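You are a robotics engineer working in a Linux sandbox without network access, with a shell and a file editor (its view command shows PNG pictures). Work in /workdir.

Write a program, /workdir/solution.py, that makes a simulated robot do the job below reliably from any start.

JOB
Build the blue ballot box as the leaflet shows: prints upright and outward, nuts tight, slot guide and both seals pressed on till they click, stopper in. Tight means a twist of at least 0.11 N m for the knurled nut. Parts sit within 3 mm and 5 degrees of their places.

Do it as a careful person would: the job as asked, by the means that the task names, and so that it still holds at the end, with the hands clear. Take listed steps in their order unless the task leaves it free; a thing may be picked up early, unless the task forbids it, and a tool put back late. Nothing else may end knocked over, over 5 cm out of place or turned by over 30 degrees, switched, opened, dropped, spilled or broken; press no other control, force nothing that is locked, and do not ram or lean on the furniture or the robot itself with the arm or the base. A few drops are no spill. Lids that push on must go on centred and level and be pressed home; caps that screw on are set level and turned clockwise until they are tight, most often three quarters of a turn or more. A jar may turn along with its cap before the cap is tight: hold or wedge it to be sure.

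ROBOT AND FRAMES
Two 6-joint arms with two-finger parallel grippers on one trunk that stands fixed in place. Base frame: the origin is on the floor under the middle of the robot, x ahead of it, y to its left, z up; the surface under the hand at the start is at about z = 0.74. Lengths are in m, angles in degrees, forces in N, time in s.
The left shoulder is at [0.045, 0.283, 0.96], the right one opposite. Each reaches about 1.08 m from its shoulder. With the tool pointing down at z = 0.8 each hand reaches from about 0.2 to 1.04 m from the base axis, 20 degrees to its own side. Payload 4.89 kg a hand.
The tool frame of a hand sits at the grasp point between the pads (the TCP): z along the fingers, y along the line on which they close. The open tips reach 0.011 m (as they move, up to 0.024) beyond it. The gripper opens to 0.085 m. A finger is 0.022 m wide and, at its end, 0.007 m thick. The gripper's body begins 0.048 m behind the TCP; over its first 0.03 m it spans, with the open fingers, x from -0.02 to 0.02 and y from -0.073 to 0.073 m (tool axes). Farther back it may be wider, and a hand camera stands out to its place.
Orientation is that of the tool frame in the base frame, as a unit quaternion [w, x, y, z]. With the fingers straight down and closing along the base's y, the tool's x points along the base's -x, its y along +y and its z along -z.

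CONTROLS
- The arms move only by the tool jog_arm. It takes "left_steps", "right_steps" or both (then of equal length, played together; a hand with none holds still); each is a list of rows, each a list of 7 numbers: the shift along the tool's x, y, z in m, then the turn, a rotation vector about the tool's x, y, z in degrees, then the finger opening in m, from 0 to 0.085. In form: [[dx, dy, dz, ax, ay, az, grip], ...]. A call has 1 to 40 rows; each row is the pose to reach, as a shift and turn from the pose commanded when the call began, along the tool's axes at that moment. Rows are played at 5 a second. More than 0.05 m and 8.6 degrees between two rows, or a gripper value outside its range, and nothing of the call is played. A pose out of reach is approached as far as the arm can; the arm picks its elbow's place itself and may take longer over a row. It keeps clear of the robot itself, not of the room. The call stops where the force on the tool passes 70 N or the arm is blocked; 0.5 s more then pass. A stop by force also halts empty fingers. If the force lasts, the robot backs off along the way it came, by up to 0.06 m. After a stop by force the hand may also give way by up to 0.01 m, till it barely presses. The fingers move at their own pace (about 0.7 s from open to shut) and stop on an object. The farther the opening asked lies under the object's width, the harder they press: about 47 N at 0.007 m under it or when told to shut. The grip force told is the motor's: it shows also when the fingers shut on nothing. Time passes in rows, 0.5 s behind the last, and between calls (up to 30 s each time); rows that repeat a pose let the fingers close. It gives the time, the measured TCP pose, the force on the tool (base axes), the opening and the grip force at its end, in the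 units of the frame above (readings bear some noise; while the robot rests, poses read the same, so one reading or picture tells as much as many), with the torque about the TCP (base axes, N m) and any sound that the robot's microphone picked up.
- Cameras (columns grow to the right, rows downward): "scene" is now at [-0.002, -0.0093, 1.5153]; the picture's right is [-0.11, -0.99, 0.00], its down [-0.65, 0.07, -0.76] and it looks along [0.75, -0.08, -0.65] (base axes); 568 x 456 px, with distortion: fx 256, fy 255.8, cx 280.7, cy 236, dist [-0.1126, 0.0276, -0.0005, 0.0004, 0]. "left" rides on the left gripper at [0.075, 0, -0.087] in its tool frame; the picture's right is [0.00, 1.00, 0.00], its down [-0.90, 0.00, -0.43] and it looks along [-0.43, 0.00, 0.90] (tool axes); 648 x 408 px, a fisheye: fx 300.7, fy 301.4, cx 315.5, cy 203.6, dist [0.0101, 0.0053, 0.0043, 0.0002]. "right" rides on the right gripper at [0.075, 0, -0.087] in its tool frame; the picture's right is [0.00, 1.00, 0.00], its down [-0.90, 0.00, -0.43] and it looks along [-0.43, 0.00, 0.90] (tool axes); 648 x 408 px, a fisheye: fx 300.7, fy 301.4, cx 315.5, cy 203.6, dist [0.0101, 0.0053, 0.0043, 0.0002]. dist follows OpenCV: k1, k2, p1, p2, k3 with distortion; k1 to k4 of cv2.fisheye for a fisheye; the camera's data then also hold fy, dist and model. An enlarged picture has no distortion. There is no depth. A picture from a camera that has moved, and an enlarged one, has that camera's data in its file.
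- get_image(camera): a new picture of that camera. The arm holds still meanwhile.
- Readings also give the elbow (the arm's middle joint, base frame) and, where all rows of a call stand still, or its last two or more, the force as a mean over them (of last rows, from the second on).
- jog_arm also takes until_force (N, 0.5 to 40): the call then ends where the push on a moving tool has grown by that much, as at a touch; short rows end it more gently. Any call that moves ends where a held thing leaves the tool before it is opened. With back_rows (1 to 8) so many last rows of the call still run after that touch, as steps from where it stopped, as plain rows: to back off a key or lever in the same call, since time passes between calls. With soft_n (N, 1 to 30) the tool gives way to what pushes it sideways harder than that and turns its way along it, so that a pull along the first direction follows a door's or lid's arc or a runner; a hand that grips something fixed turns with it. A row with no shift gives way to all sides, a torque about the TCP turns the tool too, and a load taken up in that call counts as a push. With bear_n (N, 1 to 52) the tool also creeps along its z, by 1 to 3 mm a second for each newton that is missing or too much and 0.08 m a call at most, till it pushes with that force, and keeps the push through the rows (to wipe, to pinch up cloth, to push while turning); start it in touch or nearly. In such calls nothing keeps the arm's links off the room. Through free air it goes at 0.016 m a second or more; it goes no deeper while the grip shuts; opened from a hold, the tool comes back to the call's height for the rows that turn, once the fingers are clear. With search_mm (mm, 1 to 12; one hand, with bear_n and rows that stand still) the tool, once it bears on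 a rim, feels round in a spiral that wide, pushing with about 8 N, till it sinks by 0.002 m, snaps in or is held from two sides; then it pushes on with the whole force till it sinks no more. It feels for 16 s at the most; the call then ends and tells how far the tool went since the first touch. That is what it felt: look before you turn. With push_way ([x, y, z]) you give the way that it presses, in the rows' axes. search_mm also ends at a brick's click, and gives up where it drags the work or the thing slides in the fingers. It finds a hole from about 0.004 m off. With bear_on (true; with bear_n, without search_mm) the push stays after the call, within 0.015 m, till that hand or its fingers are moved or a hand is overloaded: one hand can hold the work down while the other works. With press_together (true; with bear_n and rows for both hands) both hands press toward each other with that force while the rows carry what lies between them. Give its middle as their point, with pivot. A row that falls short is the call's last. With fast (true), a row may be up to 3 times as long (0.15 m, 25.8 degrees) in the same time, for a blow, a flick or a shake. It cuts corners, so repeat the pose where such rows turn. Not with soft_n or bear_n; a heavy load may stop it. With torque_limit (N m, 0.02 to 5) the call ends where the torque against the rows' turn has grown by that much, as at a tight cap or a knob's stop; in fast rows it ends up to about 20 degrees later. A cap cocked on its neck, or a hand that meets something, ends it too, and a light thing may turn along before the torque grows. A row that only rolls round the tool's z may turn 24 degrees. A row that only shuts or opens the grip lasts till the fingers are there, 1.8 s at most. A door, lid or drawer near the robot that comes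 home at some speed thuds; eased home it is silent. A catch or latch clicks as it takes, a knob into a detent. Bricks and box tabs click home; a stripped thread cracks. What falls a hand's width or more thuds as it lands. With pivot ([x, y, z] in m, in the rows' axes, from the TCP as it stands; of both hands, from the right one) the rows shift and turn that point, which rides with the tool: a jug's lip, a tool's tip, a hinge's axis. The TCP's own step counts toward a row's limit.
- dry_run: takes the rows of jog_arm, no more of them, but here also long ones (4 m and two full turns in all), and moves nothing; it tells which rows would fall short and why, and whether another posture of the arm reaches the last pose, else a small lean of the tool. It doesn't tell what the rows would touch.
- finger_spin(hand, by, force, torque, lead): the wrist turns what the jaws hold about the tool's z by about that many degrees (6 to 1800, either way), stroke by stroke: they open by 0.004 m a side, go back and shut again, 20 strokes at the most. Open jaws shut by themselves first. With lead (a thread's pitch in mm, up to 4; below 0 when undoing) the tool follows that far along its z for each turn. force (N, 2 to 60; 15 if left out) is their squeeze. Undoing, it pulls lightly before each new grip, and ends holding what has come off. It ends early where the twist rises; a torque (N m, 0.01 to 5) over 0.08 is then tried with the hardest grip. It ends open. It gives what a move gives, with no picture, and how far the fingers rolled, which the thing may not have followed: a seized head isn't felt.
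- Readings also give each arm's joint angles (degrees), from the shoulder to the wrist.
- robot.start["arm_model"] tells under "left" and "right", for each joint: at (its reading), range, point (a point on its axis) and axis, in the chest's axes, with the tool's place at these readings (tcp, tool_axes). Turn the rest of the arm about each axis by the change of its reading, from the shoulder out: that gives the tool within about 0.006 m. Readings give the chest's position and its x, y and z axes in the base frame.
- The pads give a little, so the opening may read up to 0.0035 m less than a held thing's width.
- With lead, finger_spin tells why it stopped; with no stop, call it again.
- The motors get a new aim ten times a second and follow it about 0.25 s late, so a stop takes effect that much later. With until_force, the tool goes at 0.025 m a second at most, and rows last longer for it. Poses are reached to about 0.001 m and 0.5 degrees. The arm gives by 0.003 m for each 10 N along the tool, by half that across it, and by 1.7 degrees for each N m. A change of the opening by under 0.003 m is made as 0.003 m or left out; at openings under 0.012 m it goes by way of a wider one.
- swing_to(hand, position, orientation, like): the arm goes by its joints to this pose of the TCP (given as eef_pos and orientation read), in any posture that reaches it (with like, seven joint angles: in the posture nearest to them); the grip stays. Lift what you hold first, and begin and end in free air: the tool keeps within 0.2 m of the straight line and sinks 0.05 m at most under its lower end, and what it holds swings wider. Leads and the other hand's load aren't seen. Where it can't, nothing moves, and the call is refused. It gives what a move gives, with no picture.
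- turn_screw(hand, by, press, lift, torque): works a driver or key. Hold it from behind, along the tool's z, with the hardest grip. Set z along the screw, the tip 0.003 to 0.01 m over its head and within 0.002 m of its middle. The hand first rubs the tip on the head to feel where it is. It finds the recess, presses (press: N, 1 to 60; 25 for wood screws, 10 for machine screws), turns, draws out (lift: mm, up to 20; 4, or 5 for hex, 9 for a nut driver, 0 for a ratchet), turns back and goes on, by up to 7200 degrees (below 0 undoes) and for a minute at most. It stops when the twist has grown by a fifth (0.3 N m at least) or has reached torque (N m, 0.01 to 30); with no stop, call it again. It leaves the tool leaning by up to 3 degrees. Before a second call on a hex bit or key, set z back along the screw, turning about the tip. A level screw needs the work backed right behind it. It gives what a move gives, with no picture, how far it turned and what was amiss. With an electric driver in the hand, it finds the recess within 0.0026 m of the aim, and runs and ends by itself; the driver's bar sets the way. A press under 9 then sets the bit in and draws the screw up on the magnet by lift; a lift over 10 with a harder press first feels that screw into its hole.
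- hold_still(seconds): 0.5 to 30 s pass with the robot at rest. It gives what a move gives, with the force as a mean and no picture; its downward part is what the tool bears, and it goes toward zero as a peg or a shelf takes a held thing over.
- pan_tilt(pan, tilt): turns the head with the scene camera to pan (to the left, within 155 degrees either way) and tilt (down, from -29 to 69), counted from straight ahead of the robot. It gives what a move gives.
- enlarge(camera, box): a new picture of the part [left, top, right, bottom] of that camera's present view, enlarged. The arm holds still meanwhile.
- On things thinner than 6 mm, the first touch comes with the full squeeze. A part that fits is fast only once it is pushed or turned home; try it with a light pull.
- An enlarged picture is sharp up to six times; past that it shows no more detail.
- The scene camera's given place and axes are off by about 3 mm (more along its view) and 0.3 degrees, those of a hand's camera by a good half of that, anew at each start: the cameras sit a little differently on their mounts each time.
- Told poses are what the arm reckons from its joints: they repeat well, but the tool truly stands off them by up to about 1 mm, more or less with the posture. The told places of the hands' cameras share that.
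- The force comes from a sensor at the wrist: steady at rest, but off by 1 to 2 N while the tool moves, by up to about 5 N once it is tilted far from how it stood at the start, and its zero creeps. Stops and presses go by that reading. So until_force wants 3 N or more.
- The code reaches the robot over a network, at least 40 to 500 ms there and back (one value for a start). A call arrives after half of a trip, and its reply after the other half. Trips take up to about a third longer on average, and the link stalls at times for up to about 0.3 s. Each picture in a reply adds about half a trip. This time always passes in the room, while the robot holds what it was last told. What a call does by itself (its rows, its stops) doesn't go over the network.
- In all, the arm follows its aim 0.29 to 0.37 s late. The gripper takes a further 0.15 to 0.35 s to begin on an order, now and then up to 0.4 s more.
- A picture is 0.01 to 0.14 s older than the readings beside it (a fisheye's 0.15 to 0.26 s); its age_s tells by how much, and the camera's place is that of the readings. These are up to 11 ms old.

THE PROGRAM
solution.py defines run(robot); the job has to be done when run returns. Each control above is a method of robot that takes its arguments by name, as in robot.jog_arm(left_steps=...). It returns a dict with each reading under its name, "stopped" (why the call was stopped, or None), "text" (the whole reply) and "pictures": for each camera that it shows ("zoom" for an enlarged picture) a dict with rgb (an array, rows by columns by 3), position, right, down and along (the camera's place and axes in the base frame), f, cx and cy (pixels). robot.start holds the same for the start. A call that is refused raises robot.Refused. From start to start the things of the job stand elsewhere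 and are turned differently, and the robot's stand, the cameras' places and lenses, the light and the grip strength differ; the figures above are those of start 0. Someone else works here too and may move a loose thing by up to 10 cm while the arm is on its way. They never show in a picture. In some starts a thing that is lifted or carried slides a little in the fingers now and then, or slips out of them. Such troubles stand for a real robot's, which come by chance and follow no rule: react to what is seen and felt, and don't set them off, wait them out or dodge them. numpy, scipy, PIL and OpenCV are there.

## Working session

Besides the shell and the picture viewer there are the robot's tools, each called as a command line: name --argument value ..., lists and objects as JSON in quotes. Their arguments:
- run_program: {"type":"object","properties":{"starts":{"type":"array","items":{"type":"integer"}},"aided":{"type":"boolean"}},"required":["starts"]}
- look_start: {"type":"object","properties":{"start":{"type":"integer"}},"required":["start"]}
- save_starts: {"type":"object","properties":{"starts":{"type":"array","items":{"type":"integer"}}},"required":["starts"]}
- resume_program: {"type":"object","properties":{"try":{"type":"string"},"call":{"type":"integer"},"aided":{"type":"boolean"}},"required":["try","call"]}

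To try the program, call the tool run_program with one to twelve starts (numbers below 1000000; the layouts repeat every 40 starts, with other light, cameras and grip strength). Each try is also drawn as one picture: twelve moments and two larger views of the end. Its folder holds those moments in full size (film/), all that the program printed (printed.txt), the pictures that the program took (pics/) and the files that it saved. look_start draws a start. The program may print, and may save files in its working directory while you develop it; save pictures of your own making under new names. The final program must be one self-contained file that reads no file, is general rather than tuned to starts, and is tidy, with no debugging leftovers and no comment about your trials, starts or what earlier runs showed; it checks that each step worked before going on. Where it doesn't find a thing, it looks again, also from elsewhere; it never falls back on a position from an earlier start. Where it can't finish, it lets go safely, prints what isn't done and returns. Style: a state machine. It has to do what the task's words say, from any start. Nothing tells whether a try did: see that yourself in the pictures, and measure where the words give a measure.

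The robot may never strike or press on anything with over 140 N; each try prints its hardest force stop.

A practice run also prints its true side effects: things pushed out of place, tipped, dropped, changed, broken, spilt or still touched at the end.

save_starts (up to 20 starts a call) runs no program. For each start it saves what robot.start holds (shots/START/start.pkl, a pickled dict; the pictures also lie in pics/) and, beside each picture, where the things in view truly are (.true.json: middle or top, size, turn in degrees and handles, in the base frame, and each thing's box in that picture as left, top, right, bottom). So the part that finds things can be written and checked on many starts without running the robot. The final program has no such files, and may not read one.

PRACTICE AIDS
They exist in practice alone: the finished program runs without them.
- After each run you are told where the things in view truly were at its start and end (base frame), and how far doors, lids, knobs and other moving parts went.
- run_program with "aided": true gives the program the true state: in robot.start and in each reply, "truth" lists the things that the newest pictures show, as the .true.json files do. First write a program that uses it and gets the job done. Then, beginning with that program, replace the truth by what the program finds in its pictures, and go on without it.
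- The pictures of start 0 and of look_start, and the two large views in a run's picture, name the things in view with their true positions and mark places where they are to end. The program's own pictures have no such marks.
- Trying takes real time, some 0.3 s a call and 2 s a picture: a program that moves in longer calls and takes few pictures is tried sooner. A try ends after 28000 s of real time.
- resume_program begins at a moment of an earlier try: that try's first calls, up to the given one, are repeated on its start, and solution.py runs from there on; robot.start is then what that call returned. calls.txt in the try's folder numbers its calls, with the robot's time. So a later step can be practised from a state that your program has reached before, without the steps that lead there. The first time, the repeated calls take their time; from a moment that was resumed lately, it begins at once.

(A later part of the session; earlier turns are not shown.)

```bash
cd /workdir; ls; ls dev; wc -l dev/p*.py; ls runs | tail -20
```

```text
bak
dev
pics
runs
shots
solution.py
start0
tmp
build.sh
closeset.py
debug.py
debug_old.py
dr.py
drops.py
e1.py
e10.py
e11.py
e12.py
e13.py
e2.py
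e3.py
e4.py
e5.py
e6.py
e7.py
e8.py
e9.py
ef.sh
evalfall.py
exp_drop.py
fake.py
fakeall.sh
fakedrop.py
fd.sh
fs.py
kin.py
layouts.py
lf.py
lib0.py
lv.py
meas.py
mont.py
p1_geom.py
p2_shapes.py
p3_vision.py
p4_find.py
p5_arm.py
p6_bench.py
p7_plan.py
p8_skills.py
p9_job.py
probes.py
ps.py
refit.py
resume.sh
shifts.py
showdrops.py
sub.py
tools.py
towstat.py
tr.sh
tx.py
vv.py
want1.py
want2.py
want3.py
why.py
   225 dev/p1_geom.py
    81 dev/p2_shapes.py
   242 dev/p3_vision.py
   249 dev/p4_find.py
   265 dev/p5_arm.py
   359 dev/p6_bench.py
   285 dev/p7_plan.py
   616 dev/p8_skills.py
   139 dev/p9_job.py
    10 dev/probes.py
    12 dev/ps.py
  2483 total
044_start5024
044_start5027
044_start5030
044_start5033
045_start5018
046_start5027
047_start5024
048_start5018
049_start5001
049_start5004
049_start5007
049_start5010
049_start5013
049_start5016
049_start5019
049_start5022
049_start5025
049_start5028
049_start5031
049_start5034
```

```bash
cd /workdir; cat dev/p9_job.py
```

```text
# ---------------------------------------------------------------- the job

State = enum.Enum("State", "SURVEY MAKE_ROOM POSTS PANELS RACK TOP NUTS SEALS GUIDE STOPPER CHECK RECOVER GIVE_UP END")
FITTING = {State.POSTS: (["post"], State.PANELS), State.PANELS: (PANELS, State.TOP), State.TOP: (["top"], State.NUTS),
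           State.NUTS: (["nut"], State.SEALS), State.SEALS: (["seal"], State.GUIDE),
           State.GUIDE: (["guide"], State.STOPPER), State.STOPPER: (["stopper"], State.CHECK)}
PATIENCE, MOST_STEPS = 8, 150


class Job:
    """The state machine: each state does one piece of work and gives the next state."""

    def __init__(self, robot):
        self.robot = robot
        self.builder = Builder(robot)
        self.bench = self.builder.bench
        self.seats = box_seats()
        self.state = self.interrupted = State.SURVEY
        self.trouble, self.setbacks = None, 0

    def run(self):
        for count in itertools.count():
            if self.state is State.END:
                break
            self.state = self.step() if count < MOST_STEPS else self.give_up()

    def step(self):
        """Does the present state's work; whatever goes wrong in it leads to RECOVER, and in the end to GIVE_UP."""
        handlers = {State.SURVEY: self.survey, State.MAKE_ROOM: self.make_room, State.RACK: self.draw_rack,
                    State.CHECK: self.check, State.RECOVER: self.recover, State.GIVE_UP: self.give_up}
        try:
            return handlers.get(self.state, self.fit_next)()
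        except Exception as trouble:
            print(f"{self.state.name}: {trouble}")
            if self.state is not State.RECOVER:
                self.interrupted = self.state
            self.trouble, self.setbacks = trouble, self.setbacks + 1
            return State.GIVE_UP if self.setbacks >= PATIENCE or isinstance(trouble, Hopeless) else State.RECOVER

    def survey(self):
        """Finds the things on the table, and takes a closer look at those that don't stand upright."""
        self.builder.search(COUNTS)
        self.builder.left.table = self.builder.right.table = TABLE_TOP.boxes(at(self.bench.edge, 0, TABLE))
        for thing in small_parts(self.bench):
            if lean_of(thing.pose) > ASKEW:
                self.builder.look_again(thing)
        return State.MAKE_ROOM

    def make_room(self):
        """Clears small parts away and slides the base to where the right hand reaches all of it."""
        arm, base = self.builder.right, self.bench.one("base")
        goal = base_place(self.bench, arm, self.seats)
        avoid = np.vstack([swept(BASE, base.pose, goal), FINISHED.boxes(goal)])
        if arm.load:
            self.builder.put_away(arm, avoid)
        elif thing := in_the_way(self.bench, arm, goal):
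            self.builder.put_aside(thing, avoid)
        elif goal is not base.pose:
            self.builder.slide(arm, base, goal)
        else:
            self.setbacks = 0
            return State.POSTS
        return State.MAKE_ROOM

    def draw_rack(self):
        """Draws the rack a little nearer, by an empty slot, where its other panels are out of reach."""
        left, rack = self.builder.left, self.bench.one("rack")
        if any(panel.fitted for panel in self.bench.all("window")) and not left.load and not self.builder.right.load:
            goal = rack_place(self.bench, left)
            if goal is not rack.pose:
                self.builder.slide(left, rack, goal)
        return State.PANELS

    def fit_next(self):
        kinds, following = FITTING[self.state]
        seat = next((seat for seat in self.seats if seat.kind in kinds and not seat.done), None)
        if not seat:
            return following
        if not seat.part:
            self.builder.right.heard.clear()
            self.builder.fit(seat)
        if seat.kind == "nut":
            self.builder.screw_down(seat)
        elif seat.kind in ("seal", "guide", "stopper"):
            self.builder.press_home(seat)
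        seat.done, self.setbacks = True, 0
        return State.RACK if self.state is State.PANELS else self.state

    def check(self):
        """Takes a last look at the finished box, and takes the hands away."""
        arm = self.builder.right
        self.builder.look_over(self.bench.one("top"))
        for seat in self.seats:
            if seat.kind in ("seal", "stopper"):
                self.builder.confirm(arm, seat.part)
        self.builder.park(arm)
        self.builder.park(self.builder.left)
        print("The ballot box is built.")
        return State.END

    def recover(self):
        """Draws the hands back, sets down what is better taken anew, and finds again what was missed."""
        missed = getattr(self.trouble, "missed", None)
        right, left = self.builder.right, self.builder.left
        for arm in sorted((left, right), key=lambda arm: bool(arm.load)):
            self.builder.draw_back(arm)
            if arm is left and not left.load:
                self.builder.park(left)
        for arm in (right, left):
            if (load := arm.load) and load.kind not in PANELS:
                if arm is left or load is missed or load.kind == "top" or self.setbacks > 2 or lean_of(load.pose) > 45:
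                    self.builder.put_away(arm, FINISHED.boxes(self.bench.one("base").pose), blind=load is missed)
        if self.setbacks % 2 == 0 and not right.load and not left.load:
            for base in self.bench.all("base"):
                self.builder.follow(base)
        if missed in self.bench.things and missed not in (right.load, left.load):
            self.builder.find_again(missed)
        for seat in self.seats:
            if seat.part and seat.part not in self.bench.things:
                seat.part, seat.done = None, False
        return {State.CHECK: State.POSTS, State.PANELS: State.RACK}.get(self.interrupted, self.interrupted)

    def give_up(self):
        """Sets down what the hands hold, takes them away and tells what is left to do."""
        for arm in (self.builder.right, self.builder.left):
            for action in (self.builder.draw_back, self.builder.put_away, self.builder.park):
                try:
                    action(arm)
                except Exception as trouble:
                    print(trouble)
        left = collections.Counter(seat.kind for seat in self.seats if not seat.done)
        print("Not done:", ", ".join(f"{count} x {kind}" for kind, count in left.items()) or "the last check")
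        return State.END


def run(robot):
    Job(robot).run()
```

```bash
cd /workdir; sed -n 1,330p dev/p8_skills.py
```

```text
# ---------------------------------------------------------------- looking

SPOTS = [(0.72, 0.22), (0.93, 0.22), (0.93, 0.04), (0.72, 0.04),
         (0.72, -0.62), (0.93, -0.62), (0.93, -0.38), (0.72, -0.38), (0.72, -0.15), (0.93, -0.15)]
HELD = np.array([1.2 * MM, 0.4 * MM, 1.2 * MM, 0.4, 1.3, 0.4])
IN_PLANE = np.array([1, 0, 1, 0, 1, 0])
PADS = at(z=0.014)
SUSPICIOUS, CONVINCING = 0.15, 0.22


def fit_near(view, shape, pose, spreads, screens):
    """The shape's pose within these spreads, or None; the farther off a pose is, the better it has to fit."""
    best, best_share = refine([view], shape, pose, spreads[0], screens, 4.0)
    for spread, enough, lead in zip(spreads, (0.95, 0.85, 0.6), (0.02, 0.08, 0.08)):
        if best_share < enough:
            seen, share = locate([view], shape, pose, spread, screens)
            if share > best_share + lead:
                best, best_share = seen, share
    return best if best_share > 0.48 else None


class Crew:
    """Both arms at the bench: moving about and looking at things."""

    def __init__(self, robot):
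        self.robot = robot
        self.right, self.left = Arm(robot, "right"), Arm(robot, "left")
        self.bench = Bench()

    def other(self, arm):
        return self.left if arm is self.right else self.right

    def obstacles(self, arm, *without, berth=BERTH):
        other = self.other(arm)
        return np.vstack([self.bench.boxes(arm.load, other.load, *without), other.space(other.pose, berth)])

    def route(self, arm, goal):
        return arm.route(goal, self.obstacles(arm)) or arm.route(goal, self.obstacles(arm, berth=0.0))

    def go(self, arm, goal):
        stops = self.route(arm, goal)
        if not stops:
            raise Trouble(f"the {arm.name} hand has no free way")
        arm.travel(stops)

    def park(self, arm, wide=False):
        goal = at(0.45 - 0.13 * wide, (0.5 + 0.15 * wide) * arm.side, 1.05) @ DOWN
        if apart(arm.pose, goal) > 0.01:
            self.go(arm, goal)

    def view(self, arm, points):
        view, other = arm.view(points), self.other(arm)
        view.screens.append((hand_shape(other.gap), other.pose))
        return view

    def scan(self, spots, yaw=0.0):
        """A view of the table round each of these spots."""
        views = []
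        for x, y in spots:
            arm, point = self.left if y > 0 else self.right, np.array([x, y, TABLE])
            self.park(self.other(arm))
            self.go(arm, arm.within_reach(arm.sighting(point, 0.42, yaw * arm.side, 60 * (x - 0.8))))
            if arm.trust < 0.85 and arm.gap > WIDE - 3 * MM:
                arm.calibrate()
            views.append(self.view(arm, point + np.array([(0.15 * i, 0.17 * j, 0) for i, j in SIGNS])))
        return views

    def search(self, kinds):
        """Looks all over while something of these kinds is missing, the second time from the side."""
        for yaw in (0, -35):
            if set(kinds) & set(self.bench.missing()):
                self.bench.survey(self.scan([(x + 0.001 * yaw, y + 0.002 * yaw) for x, y in SPOTS], yaw))
        for kind in ("base", "top", "rack"):
            if not self.bench.all(kind):
                raise Hopeless(f"no {kind} is to be seen")

    def close_looks(self, corners):
        """Views of the space within these corners from near by, from above and from two sides."""
        middle, screens = corners.mean(0), self.bench.screens()
        arm = self.left if middle[1] > 0 else self.right
        near = 0.17 + 0.7 * np.ptp(corners, axis=0).max()
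        self.park(self.other(arm))
        arm.grip, obstacles, options, views = WIDE, self.obstacles(arm), [], []
        for extra, yaw, tilt in itertools.product((0, 0.08), range(-120, 121, 30), (-12, 10, 30)):
            T = arm.sighting(middle, near + extra, yaw, tilt)
            eye = (T @ arm.mount)[:3, 3]
            cost = 0.3 * arm.strain([T], WIDE, obstacles) + 3 * extra
            if cost < 0.6:
                options.append((T, unit(eye - middle), cost + hidden(middle + 0.4 * (corners - middle), eye, screens).mean() * 2))
        while options and len(views) < 3:
            def worth(option):
                novelty = min((norm(option[1] - unit(view.eye - middle)) for view in views), default=option[1][2] ** 2)
                return novelty - option[2]
            if stops := self.route(arm, options.pop(np.argmax([worth(option) for option in options]))[0]):
                arm.travel(stops)
                views.append(self.view(arm, corners))
        return views

    def inspect(self, kind, pose, hints=()):
        """Finds out from near by how such a thing lies that seems to be about there; gives it, or None."""
        shape = SHAPES[kind]
        views = self.close_looks(apply(pose, shape.corners + np.sign(shape.corners - shape.middle) * 8 * MM))
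        pose, weight = self.bench.find_fallen(kind, views, [pose, *hints]) if views else (None, 0.0)
        return self.bench.add(kind, pose) if weight > CONVINCING else None

    def catch_up(self, view):
        """Measures the small parts in this view anew, since a falling thing may have nudged them."""
        for thing in small_parts(self.bench):
            if view.inside(view.project(apply(thing.pose, thing.shape.corners))).all():
                pose = fit_near(view, thing.shape, thing.pose, [thing.spread(), thing.spread(4)], self.bench.screens(thing))
                thing.pose = thing.pose if pose is None else pose

    def hunt(self, kind, near, hints=()):
        """Finds a part however it lies: round that place first, then all over the table."""
        near = np.maximum(near, [self.bench.edge + 0.08, -1])
        spots = sorted(SPOTS, key=lambda spot: norm(spot - near))
        looks = [(near, yaw) for yaw in (0, -60, 35)] + [(spot, yaw) for yaw in (0, -50) for spot in spots]
        mirages = []
        for spot, yaw in looks:
            self.left.grip = self.right.grip = WIDE
            views = self.scan([spot], yaw)
            self.catch_up(views[0])
            for _ in range(2):
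                pose, weight = self.bench.find_fallen(kind, views, hints, mirages)
                if weight < SUSPICIOUS:
                    break
                if thing := self.inspect(kind, pose, [T for T in hints if apart(T, pose) < 0.05]):
                    return thing
                mirages.append(pose)
        raise Hopeless(f"no {kind} is to be seen")

    def look_again(self, thing):
        """Makes sure of how a part lies."""
        self.bench.things.remove(thing)
        return self.inspect(thing.kind, thing.pose) or self.hunt(thing.kind, thing.pose[:2, 3])

    def back_in_slot(self, panel):
        """Looks whether a lost panel has dropped into a slot of the rack or of the box, and tells if so."""
        for carrier in {carrier for pose, carrier in panel.haunts if pose[2, 3] < TABLE + 0.02 and lean_of(pose) < ASKEW}:
            slots = [pose for pose, each in panel.haunts if each is carrier]
            views = self.close_looks(np.vstack([apply(pose, panel.shape.corners) for pose in slots]))
            if (pose := in_slot(panel.kind, views, slots, self.bench.screens())) is not None:
                return bool(self.bench.add(panel.kind, pose, carrier if lean_of(pose) < ASKEW else None))
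        return False

    def follow(self, carrier):
        """Looks whether a carrier has been moved with all that is on it, and tells if so."""
        return self.bench.find_moved(carrier, self.scan([carrier.pose[:2, 3]])[0])

    def find_again(self, thing):
        """Finds a thing that wasn't at its place: moved along with its carrier, fallen back, or elsewhere."""
        carries = thing.kind == "holder" or self.bench.with_riders(thing)[1:]
        if (carries or thing.carrier) and (self.follow(self.bench.root(thing)) or carries):
            return
        self.bench.things.remove(thing)
        if thing.kind in ("base", "rack"):
            return self.search([thing.kind])
        thing.haunts = thing.haunts or self.bench.haunts(thing)
        if thing.kind in PANELS:
            return self.back_in_slot(thing) or self.hunt(thing.kind, thing.pose[:2, 3], [thing.pose])
        found = self.hunt(thing.kind, thing.pose[:2, 3], [pose for pose, _ in thing.haunts])
        for pose, carrier in thing.haunts:
            if apart(pose, found.pose) < 5 * MM and lean_of(found.pose) < ASKEW and not thing.fitted:
                found.carrier = carrier
        self.bench.fence()

    def measure(self, arm, thing):
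        """The thing's pose in a new picture; None if it isn't about where it was."""
        view, frame = self.view(arm, apply(thing.pose, thing.shape.corners)), self.bench.with_posts(thing)
        return fit_near(view, joined(frame), thing.pose, [thing.spread(), thing.spread(4)], self.bench.screens(*frame))

    def update(self, arm, thing):
        """Measures a thing anew, and makes sure that the plan for it still holds."""
        before, pose = thing.pose, self.measure(arm, thing)
        if pose is None:
            raise Trouble(f"the {thing.kind} isn't where it was", thing)
        flat = thing.kind in SUPPORTS and lean_of(before) < 1.5
        self.bench.move(thing, levelled(pose, before[2, 3]) if flat else pose)
        if apart(before, pose) > 8 * MM:
            raise Trouble(f"the {thing.kind} has been moved")

    def look_over(self, thing):
        """Measures the base or the plate on it from above, with the right hand empty."""
        arm = self.right
        self.go(arm, arm.within_reach(arm.sighting(thing.pose[:3, 3] * [1, 1, 0] + UP * (TABLE + 0.12), 0.26, 10, 0)))
        self.update(arm, thing)

    def measure_load(self, arm, view, free=1.0):
        """Finds how the load lies in the fingers; free weights the ways in which it may have shifted."""
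        thing, pads = arm.load, arm.pose @ PADS
        rocks = thing.kind in PANELS and arm is self.left
        slip = IN_PLANE + [0, 0, 0, 2 if thing.kind == "top" else rocks, 0, rocks]
        spreads = [HELD * np.maximum(free * (1 + scale * slip), 0.01) for scale in (0, 2, 6)]
        seen = fit_near(view, thing.shape.moved(inv(PADS) @ arm.hold), pads, spreads, self.bench.screens(thing))
        if seen is None:
            raise Trouble(f"the {thing.kind} can't be made out in the fingers", thing)
        arm.hold = inv(arm.pose) @ seen @ inv(PADS) @ arm.hold
        thing.pose = arm.pose @ arm.hold

    def own_look(self, arm):
        """Measures the load with its hand's camera, which sees a panel only edge on."""
        view = self.view(arm, apply(arm.load.pose, arm.load.shape.corners))
        self.measure_load(arm, view, 1 - IN_PLANE if arm.load.kind in PANELS else 1.0)

    def side_look(self, drop):
        """Measures the right hand's panel against the base with the left camera, from clear of its way down."""
        left, right, base = self.left, self.right, self.bench.one("base")
        panel = right.load
        obstacles = np.vstack([self.obstacles(left), right.space(at(z=-drop) @ right.pose)])
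        poses = [left.sighting(panel.pose[:3, 3], distance, yaw, 45) for distance in (0.33, 0.4) for yaw in range(-110, 1, 10)]
        costs = [left.strain([T], left.gap, obstacles) - 30 * clearance(left.links(T), obstacles)
                 - 3 * abs(T[:3, 2] @ panel.pose[:3, 1]) for T in poses]
        if np.isinf(min(costs)):
            raise Trouble("the left hand can't get a look at the panel")
        self.go(left, poses[np.argmin(costs)])
        view = self.view(left, np.vstack([apply(thing.pose, thing.shape.corners) for thing in (panel, base)]))
        frame = self.bench.with_posts(base)
        seen = fit_near(view, joined(frame), base.pose, [RESTING * [0.5, 0.5, 1.7, 0.7, 0.7, 0.15]], self.bench.screens(*frame))
        if seen is not None:
            view.camera = base.pose @ inv(seen) @ view.camera
        self.measure_load(right, view, IN_PLANE)

    def rod_shift(self, arm, seat):
        """How far the seat's rod stands from where the plate puts it."""
        base = self.bench.one("base")
        shaft = Shape([rod(seat.corner, FLOOR + POST_HIGH + PLATE)])
        view = self.view(arm, apply(base.pose, shaft.corners))
        seen = fit_near(view, shaft, base.pose, [[0.7 * MM, 0.7 * MM, 0.2 * MM, 0.01, 0.01, 0.01]], self.bench.screens(base))
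        return np.eye(4) if seen is None else at(*(seen - base.pose)[:2, 3])

    def confirm(self, arm, thing):
        """Sees that a part sits in its place, looking a second time from farther off if need be."""
        for yaw in (None, 20, -30):
            if yaw:
                self.go(arm, arm.within_reach(arm.sighting(apply(thing.pose, thing.shape.middle), 0.26, yaw, 15)))
            pose = self.measure(arm, thing)
            if pose is not None and apart(pose, thing.pose) < 3 * MM and lean_of(pose) < 4:
                return pose
        raise Trouble(f"the {thing.kind} doesn't sit in its place", thing)


def tick_height(view, panel):
    """How far over the panel's middle the print's red tick shows, which is in its upper half; 0 if it doesn't show."""
    x, z = np.meshgrid(np.arange(-30, 31) * MM, np.arange(5, 105) * MM)
    red = sample(np.float32(tinted(view, "red")[0]), view.project(apply(panel.pose, np.dstack([x, 0 * x, z])))) > 0.5
    return z[red].mean() - panel.shape.middle[2] if red.sum() > 40 else 0.0


# ---------------------------------------------------------------- handling

PROBES = [(0, 0), (1.2, 0), (-1.2, 0), (0, 1.3), (0, -1.3), (1.2, 1.3), (-1.2, -1.3), (1.2, -1.3), (-1.2, 1.3)]
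FLIP = site(z=PANEL_HIGH) @ rx(180)
NUT_PITCH, STROKE, TIGHT = 0.8 * MM, 320, 0.16


class Builder(Crew):
    """The hands' skills; each raises Trouble where it finds that it didn't work."""

    def stand_by(self, arm, thing, grip):
        """Brings the open fingers near a thing and measures it from there."""
        arm.fingers(grip.width + grip.spare)
        self.go(arm, thing.pose @ grip.pose @ at(z=-STAND_OFF))
        self.update(arm, thing)

    def pinch(self, arm, thing, grip):
        """Moves in and shuts the fingers; at the base's low rim their tips go right down to its floor."""
        T = thing.pose @ grip.pose @ at(z=2 * MM * (thing.kind == "base"))
        near = T @ at(z=-0.025)
        arm.play(arm.line(arm.aim, near, 0.015) + arm.line(near, T, 0.005) + [T], until_force=6)
        if apart(arm.pose, T) > 4 * MM:
            raise Trouble(f"the fingers met something on the way to the {thing.kind}", thing)
        arm.fingers(0.0)
        thing.width, thing.source, arm.hold = grip.width, thing.pose, inv(arm.pose) @ thing.pose

    def close_on(self, arm, thing, grip):
        self.pinch(arm, thing, grip)
        if not arm.grips(grip.width):
            raise Trouble(f"the fingers missed the {thing.kind}", thing)
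        arm.hold[1, 3] = inv(grip.pose)[1, 3]

    def lift(self, arm, thing, grip):
        self.stand_by(arm, thing, grip)
        self.close_on(arm, thing, grip)
        arm.load, thing.haunts, thing.carrier = thing, self.bench.haunts(thing), None
        arm.shift(at(z=LIFTS[thing.kind]) @ arm.aim, 0.01)

    def pick(self, arm, things, ways):
        """Lifts the first of the things that the hand can carry along one of the ways; tells if there was one."""
        for thing in things:
            obstacles = self.obstacles(arm, thing)
            if choice := best_grip(arm, thing, GRIPS[thing.kind], ways, obstacles, obstacles):
                self.lift(arm, thing, choice[0])
                return True
        return False

    def let_go(self, arm, spare=8 * MM):
        arm.load = None
        arm.fingers(min(WIDE, max(13 * MM, arm.gap + spare)))
        arm.shift(arm.within_reach(arm.aim @ at(z=-STAND_OFF)))

    def slide(self, arm, thing, goal):
        """Pinches a thing that carries others and slides it along the table."""
        self.park(self.other(arm))
        grip = sliding_grip(self.bench, arm, thing, goal)
        if not grip:
            raise Trouble(f"the {arm.name} hand can't get at the {thing.kind}")
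        self.stand_by(arm, thing, grip)
        self.close_on(arm, thing, grip)
        origin = thing.pose @ thing.origin
        arm.play([T @ inv(arm.hold) for T in sliding(thing.pose, goal, 0.005)], until_force=25)
        self.bench.move(thing, levelled(arm.pose @ arm.hold, TABLE))
        thing.origin = inv(thing.pose) @ origin
        self.let_go(arm)
        self.update(arm, thing)
        if apart(thing.pose, goal) > 0.012:
            raise Trouble(f"the {thing.kind} didn't slide all the way")

    def set_down(self, arm, pose, blind=False):
        """Lowers the load to that pose; blind, it is lowered by feel alone and the fingers open wider."""
        thing = arm.load
        self.go(arm, at(z=0.025) @ pose @ inv(arm.hold))
        if not blind:
            self.own_look(arm)
            arm.shift(at(z=6 * MM) @ pose @ inv(arm.hold))
        arm.sink(np.arange(1, 33 if blind else 11) * MM, 4)
        self.let_go(arm, 0.025 if blind else 8 * MM)
        thing.pose, thing.haunts = pose, []
```

```bash
cd /workdir; sed -n 330,620p dev/p8_skills.py
```

```text
    def move_off(self, thing, avoid):
        """Sets a part on a free spot of the table, upright or as much nearer to that as a hand can; tells if one could."""
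        spots, turned_over = free_spots(self.bench, self.right, thing, avoid), lean_of(thing.pose) > 20
        for plan, arm in itertools.product((righting, removal), (self.right, self.left)):
            if choice := spots and plan(arm, thing, spots, self.bench.boxes(thing)):
                self.park(self.other(arm))
                self.lift(arm, thing, choice[0])
                self.set_down(arm, choice[1][-1], blind=plan is removal)
                if turned_over or plan is removal:
                    self.look_again(thing)
                return True
        return False

    def put_aside(self, thing, avoid):
        """Moves a part to a free spot, or else moves what hems it in: another part, or the box."""
        if self.move_off(thing, avoid):
            return
        berth = grown(thing.boxes(), 0.03)
        beside = [each for each in small_parts(self.bench) if each is not thing and clearance(each.boxes(), berth) < 0]
        if not any(self.move_off(each, np.vstack([avoid, berth])) for each in beside):
            if (goal := place_apart(self.bench, self.right, thing)) is None:
                raise Trouble(f"no hand can get at the {thing.kind}", thing)
            self.slide(self.right, self.bench.one("base"), goal)
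        self.look_again(thing)

    def put_away(self, arm, avoid=NOTHING, blind=False):
        """Sets whatever the hand holds on a free spot of the table, or else back where it came from."""
        if thing := arm.load:
            ways = []
            if thing.kind in PANELS:
                ways = placings(thing, free_spots(self.bench, arm, thing, avoid), DOWN @ rx(40) @ arm.hold)
            elif thing.kind != "top":
                attitude = thing.pose if lean_of(thing.pose) > 20 else ry(0)
                ways = placings(thing, free_spots(self.bench, self.right, thing, avoid), attitude)
            way = easiest(arm, ways, self.obstacles(arm))
            self.set_down(arm, way[-1] if way else thing.source, blind)

    def draw_back(self, arm):
        """Frees an empty hand along its fingers, and raises a full one."""
        if arm.load:
            arm.shift(arm.within_reach(at(z=np.clip(1.0 - arm.pose[2, 3], 0.02, 0.13)) @ arm.pose), 0.01)
        elif clearance(arm.body(arm.pose, arm.gap), self.bench.boxes()) < 0.03:
            self.let_go(arm)

    def tow(self, panel):
        """Drags a fallen panel toward the table's edge with two fingertips pressed on it."""
        small, obstacles = small_parts(self.bench), self.obstacles(self.left, panel)
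        way = (towing_way(self.bench, self.left, panel, obstacles, self.bench.boxes(panel))
               or towing_way(self.bench, self.left, panel, obstacles, self.bench.boxes(panel, *small)))
        if not way:
            if (goal := holder_place(self.bench, self.left, panel)) is None:
                raise Trouble(f"the {panel.kind} panel is hemmed in", panel)
            self.slide(self.left, self.bench.one("holder"), goal)
            return self.look_again(panel)
        lane = np.vstack([panel.shape.boxes(T @ resting(panel.shape, rx(90))) for T in way])
        if thing := next((thing for thing in small if clearance(lane, thing.boxes()) < 3 * MM), None):
            return self.put_aside(thing, np.vstack([lane, FINISHED.boxes(self.bench.one("base").pose)]))
        flat = abs(panel.pose[2, 1]) > 0.995
        gap, high = 0.04 * flat, apply(panel.pose, panel.shape.middle)[2] - TABLE + 2 * MM
        tips = [at(z=high + finger_tip(gap)) @ pointing(yaw) for yaw in range(0, 360, 30)]
        options = [(arm, [T @ tool for T in way[:count]]) for count in (len(way), 12, 6, 3)[not flat:]
                   for arm in (self.left, self.right) for tool in tips]
        costs = [arm.strain(poses, gap, self.bench.boxes(panel)) - len(poses) for arm, poses in options]
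        if np.isinf(min(costs)):
            raise Trouble(f"no hand can get at the {panel.kind} panel", panel)
        arm, poses = options[np.argmin(costs)]
        self.park(self.other(arm), wide=True)
        arm.grip = gap
        self.go(arm, at(z=0.025) @ poses[0])
        arm.sink(np.arange(2, 40, 2) * MM, 4)
        arm.drag(poses, 7)
        arm.shift(at(z=0.05) @ arm.aim)
        panel.pose = at(*(arm.pose - poses[0])[:2, 3]) @ panel.pose
        self.look_again(panel)

    def take_up(self, kind):
        """The left hand takes a panel: a fallen one first, else one from the rack; tells if that stands upright."""
        left = self.left
        for _ in range(8):
            panel = next((panel for panel in self.bench.loose(kind) if not panel.carrier), None)
            if not panel:
                if self.pick(left, self.bench.loose(kind), [[]]):
                    return True
                break
            self.park(self.right, wide=True)
            obstacles = self.obstacles(left, panel)
            if choice := best_grip(left, panel, edge_grips(panel), [[]], obstacles, obstacles):
                self.stand_by(left, panel, choice[0])
                self.pinch(left, panel, choice[0])
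                left.shift(left.within_reach(at(z=0.09) @ left.aim), 0.006)
                left.load, left.hold, panel.haunts = panel, squared(left.hold), []
                left.check_load()
                left.hold = left.hold @ rz(180 * (left.hold[2, 0] < 0))
                left.hold = left.hold @ FLIP if left.hold[2, 2] > 0 else left.hold
                return False
            self.tow(panel)
        raise Trouble(f"the left hand can't get at the {kind} panel")

    def present(self):
        """The left hand holds out its panel, and the right camera measures it; gives the view."""
        left, right = self.left, self.right
        pose = handover_pose(left, right, self.bench.edge, self.bench.boxes(left.load))
        sight = right.sighting(apply(pose, left.load.shape.middle), 0.22, 105 + yaw_of(pose), 45)
        if clearance(right.body(sight, right.gap), left.space(left.pose)) < 0.012:
            self.park(right, wide=True)
            self.go(left, pose @ inv(left.hold))
        self.go(right, sight)
        self.go(left, pose @ inv(left.hold))
        face = self.view(right, apply(left.load.pose, left.load.shape.corners))
        self.measure_load(left, face)
        tick = tick_height(face, left.load) if left.load.kind == "printed" else MM
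        if angle_between(left.load.pose, pose) > 2:
            self.go(left, pose @ inv(left.hold))
        return tick

    def pass_panel(self, kind):
        """The left hand takes a panel and holds it out with its print upright; the right takes it by its top edge."""
        left, right = self.left, self.right
        upright = bool(left.load) or self.take_up(kind)
        panel, grip = left.load, taking_over(kind)
        for _ in range(3):
            tick = self.present()
            if tick > 0 or tick == 0 and upright:
                break
            left.hold, upright = left.hold @ FLIP, tick < 0
        else:
            raise Trouble("the panel's print can't be made out")
        right.grip = 0.02
        self.go(right, panel.pose @ grip.pose @ at(z=-0.04))
        self.measure_load(left, self.view(right, apply(panel.pose, panel.shape.corners)), 2 * (1 - IN_PLANE))
        self.close_on(right, panel, grip)
        right.load, right.hold = panel, right.hold @ rz(180 * (tick == 0))
        self.let_go(left)
        self.go(left, at(0.6, 0.35, 1.05) @ pointing(-90, 40))

    def align(self, arm, seat):
        """Brings the load over its seat and measures both; gives the pose in which it will sit."""
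        host, top = self.bench.one(seat.host), self.bench.one("top")
        poses = seat.poses(self.bench)
        costs = [way_strain(arm, seat.way(T), inv(arm.hold), arm.load.width, self.obstacles(arm)) for T in poses]
        local = inv(host.pose) @ poses[np.argmin(costs)]

        def over():
            return at(z=seat.hover) @ host.pose @ local @ inv(arm.hold)

        arm.load.haunts.append((seat.way(host.pose @ local)[1], None))
        self.go(arm, over())
        if arm.load is not top:
            self.update(arm, top if top.fitted else host)
        for _ in range(3):
            if apart(over(), arm.pose) > 3 * MM or angle_between(over(), arm.pose) > 1.5:
                arm.shift(over())
            self.own_look(arm)
            if seat.kind in PANELS:
                self.side_look(seat.hover)
            if apart(over(), arm.pose) < 4 * MM and angle_between(over(), arm.pose) < 2:
                break
        return (np.eye(4) if seat.corner is None else self.rod_shift(arm, seat)) @ host.pose @ local

    def settle(self, arm, pose):
        """Moves the load's foot to that pose, making up for how the arm misses its aim."""
        aim = pose @ inv(arm.hold)
        for _ in range(5):
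            arm.play(arm.line(arm.aim, aim, 0.005) + [aim])
            miss = (pose - arm.load.pose)[:3, 3]
            if norm(miss[:2]) < 0.55 * MM:
                break
            aim = at(*0.7 * miss) @ aim

    def insert(self, arm, seat, pose):
        """Feels the load into its opening, trying round the aim where it catches, and lowers it till it rests."""
        def height():
            return (arm.load.pose - pose)[2, 3]

        for x, y in PROBES:
            self.settle(arm, pose @ site(x, y, 3) @ at(z=seat.entry))
            arm.sink(np.arange(1, 9 + 0.4 * seat.push) * 0.8 * MM, seat.push)
            if height() < seat.entry - 2.6 * MM:
                break
            arm.shift(at(z=4 * MM) @ arm.aim)
        else:
            raise Trouble(f"the {seat.kind} doesn't find its opening", arm.load if seat.kind in ROUND else None)
        for more in (2, 8, 16):
            near = max(MM, height() - seat.rest - 3 * MM)
            arm.sink([*np.arange(5 * MM, near, 5 * MM), *(near + np.arange(7) * MM)], seat.push + more)
            if height() < seat.rest + min(4 * MM, 0.3 * (seat.entry - seat.rest)):
                return
        raise Trouble(f"the {seat.kind} sticks on its way down")

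    def fetch(self, seat):
        """Gets a part for that seat into the right hand."""
        arm = self.right
        if not self.bench.loose(seat.kind):
            self.hunt(seat.kind, np.array(SPOTS[-2]))
        if seat.kind in PANELS:
            return self.pass_panel(seat.kind)
        self.park(self.left)
        if seat.kind == "top":
            self.look_over(self.bench.one("base"))
        for _ in range(7):
            things = sorted(self.bench.loose(seat.kind), key=lambda thing: norm(thing.pose[:3, 3] - arm.shoulder))
            askew = [thing for thing in things if lean_of(thing.pose) > 20 and thing.kind != "top"]
            if not askew and self.pick(arm, things, [seat.way(T) for T in seat.poses(self.bench)]):
                return
            if seat.kind == "top":
                break
            self.put_aside((askew or things)[0], FINISHED.boxes(self.bench.one("base").pose))
            self.park(self.left)
        raise Trouble(f"the right hand can't get at the {seat.kind}")

    def fit(self, seat):
        """Sets a part in its seat, unless one has dropped into it, and sees that it sits there."""
        arm = self.right
        thing = next((each for each in self.bench.loose(seat.kind) if seat.holds(self.bench, each)), None)
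        if arm.load or not thing:
            if not arm.load:
                self.fetch(seat)
            thing, pose = arm.load, self.align(arm, seat)
            self.insert(arm, seat, pose)
            arm.load, thing.pose, thing.haunts = None, at(z=seat.rest) @ pose, []
            self.let_go(arm)
        seen = self.confirm(arm, thing)
        if seat.kind in ("top", "guide", "nut"):
            thing.pose = levelled(seen, thing.pose[2, 3])
        thing.carrier, thing.fitted, thing.haunts, seat.part = self.bench.one(seat.host), True, [], thing

    def screw_down(self, seat):
        """Runs the nut down its rod in long strokes, then tries that it is tight."""
        arm, nut = self.right, seat.part
        plate, lead = seat.poses(self.bench)[0][2, 3], NUT_PITCH * STROKE / 360

        def round_nut(back=0.0):
            return arm.tool((nut.pose @ GRIPS["nut"][0].pose)[:3, 3] + back * UP, -UP, arm.twist(arm.aim))

        arm.grip = 0.028
        self.go(arm, round_nut(0.035))
        arm.play(arm.line(arm.aim, round_nut(), 0.005), until_force=6)
        stopped = False
        for _ in range(16):
            arm.grip = 0.028
            arm.roll(arm.twist(arm.aim) - STROKE / 2)
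            if (pose := self.measure(arm, nut)) is not None and apart(pose, nut.pose) < 5 * MM:
                nut.pose = levelled(pose, pose[2, 3])
            if stopped and nut.pose[2, 3] < plate + seat.rest / 2:
                break
            if apart(arm.pose, round_nut()) > MM or lean_of(arm.aim @ DOWN) > 0.7:
                arm.shift(round_nut())
            arm.grip = 0.017
            stopped = arm.roll(STROKE, lead, torque_limit=TIGHT + 0.04)
            if arm.gap < arm.grip + 0.6 * MM:
                raise Trouble("the nut isn't between the fingers", nut)
            nut.pose = at(z=0 if stopped else -lead) @ nut.pose
        else:
            raise Trouble("the nut doesn't run down")
        arm.roll(90)
        reply = arm.read(self.robot.finger_spin(hand=arm.name, by=360, lead=NUT_PITCH / MM, torque=TIGHT))
        arm.aim = arm.pose
        self.let_go(arm)
        if "rose to the torque" not in reply["text"]:
            raise Trouble("the nut isn't tight")

    def press_home(self, seat):
        """Presses on the part's top with the fingertips, harder each time, till it clicks; the stopper has no catch."""
        arm, thing = self.right, seat.part
        arm.grip = 0.013 if thing.kind == "guide" else 0.0
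        tips = [T @ at(z=thing.shape.high[2]) @ DOWN @ at(z=-finger_tip(arm.grip)) for T in all_round(seat.symmetry, thing.pose)]
        touch = min(tips, key=lambda T: abs(arm.twist(T) - arm.twist(arm.aim)) + 360 * (abs(arm.twist(T)) > 172))
        arm.fingers(arm.grip)
        self.go(arm, at(z=0.025) @ touch)
        arm.sink([*np.arange(5, 21, 5) * MM, *np.arange(21, 31) * MM], 4)
        proud = (arm.pose - touch)[2, 3]
        if abs(proud) > 5 * MM:
            raise Trouble(f"the fingertips missed the {thing.kind}", thing)
        if proud > 1.8 * MM and thing.kind == "guide":
            thing.pose, thing.fitted, seat.part = at(z=proud) @ thing.pose, False, None
            raise Trouble("the guide hangs over its slot")
        for force in (24, 38, 52):
            if not arm.clicked():
                arm.play([arm.aim] * 10, bear_n=force)
                arm.aim = arm.pose
        way = seat.poses(self.bench)[0][2, 3] - thing.pose[2, 3]
        home = (arm.pose - touch)[2, 3] < way + 1.5 * MM if thing.kind == "stopper" else arm.clicked()
        arm.shift(at(z=0.05) @ touch)
        if not home:
            raise Trouble(f"the {thing.kind} doesn't go home")
        thing.pose = at(z=way) @ thing.pose
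```

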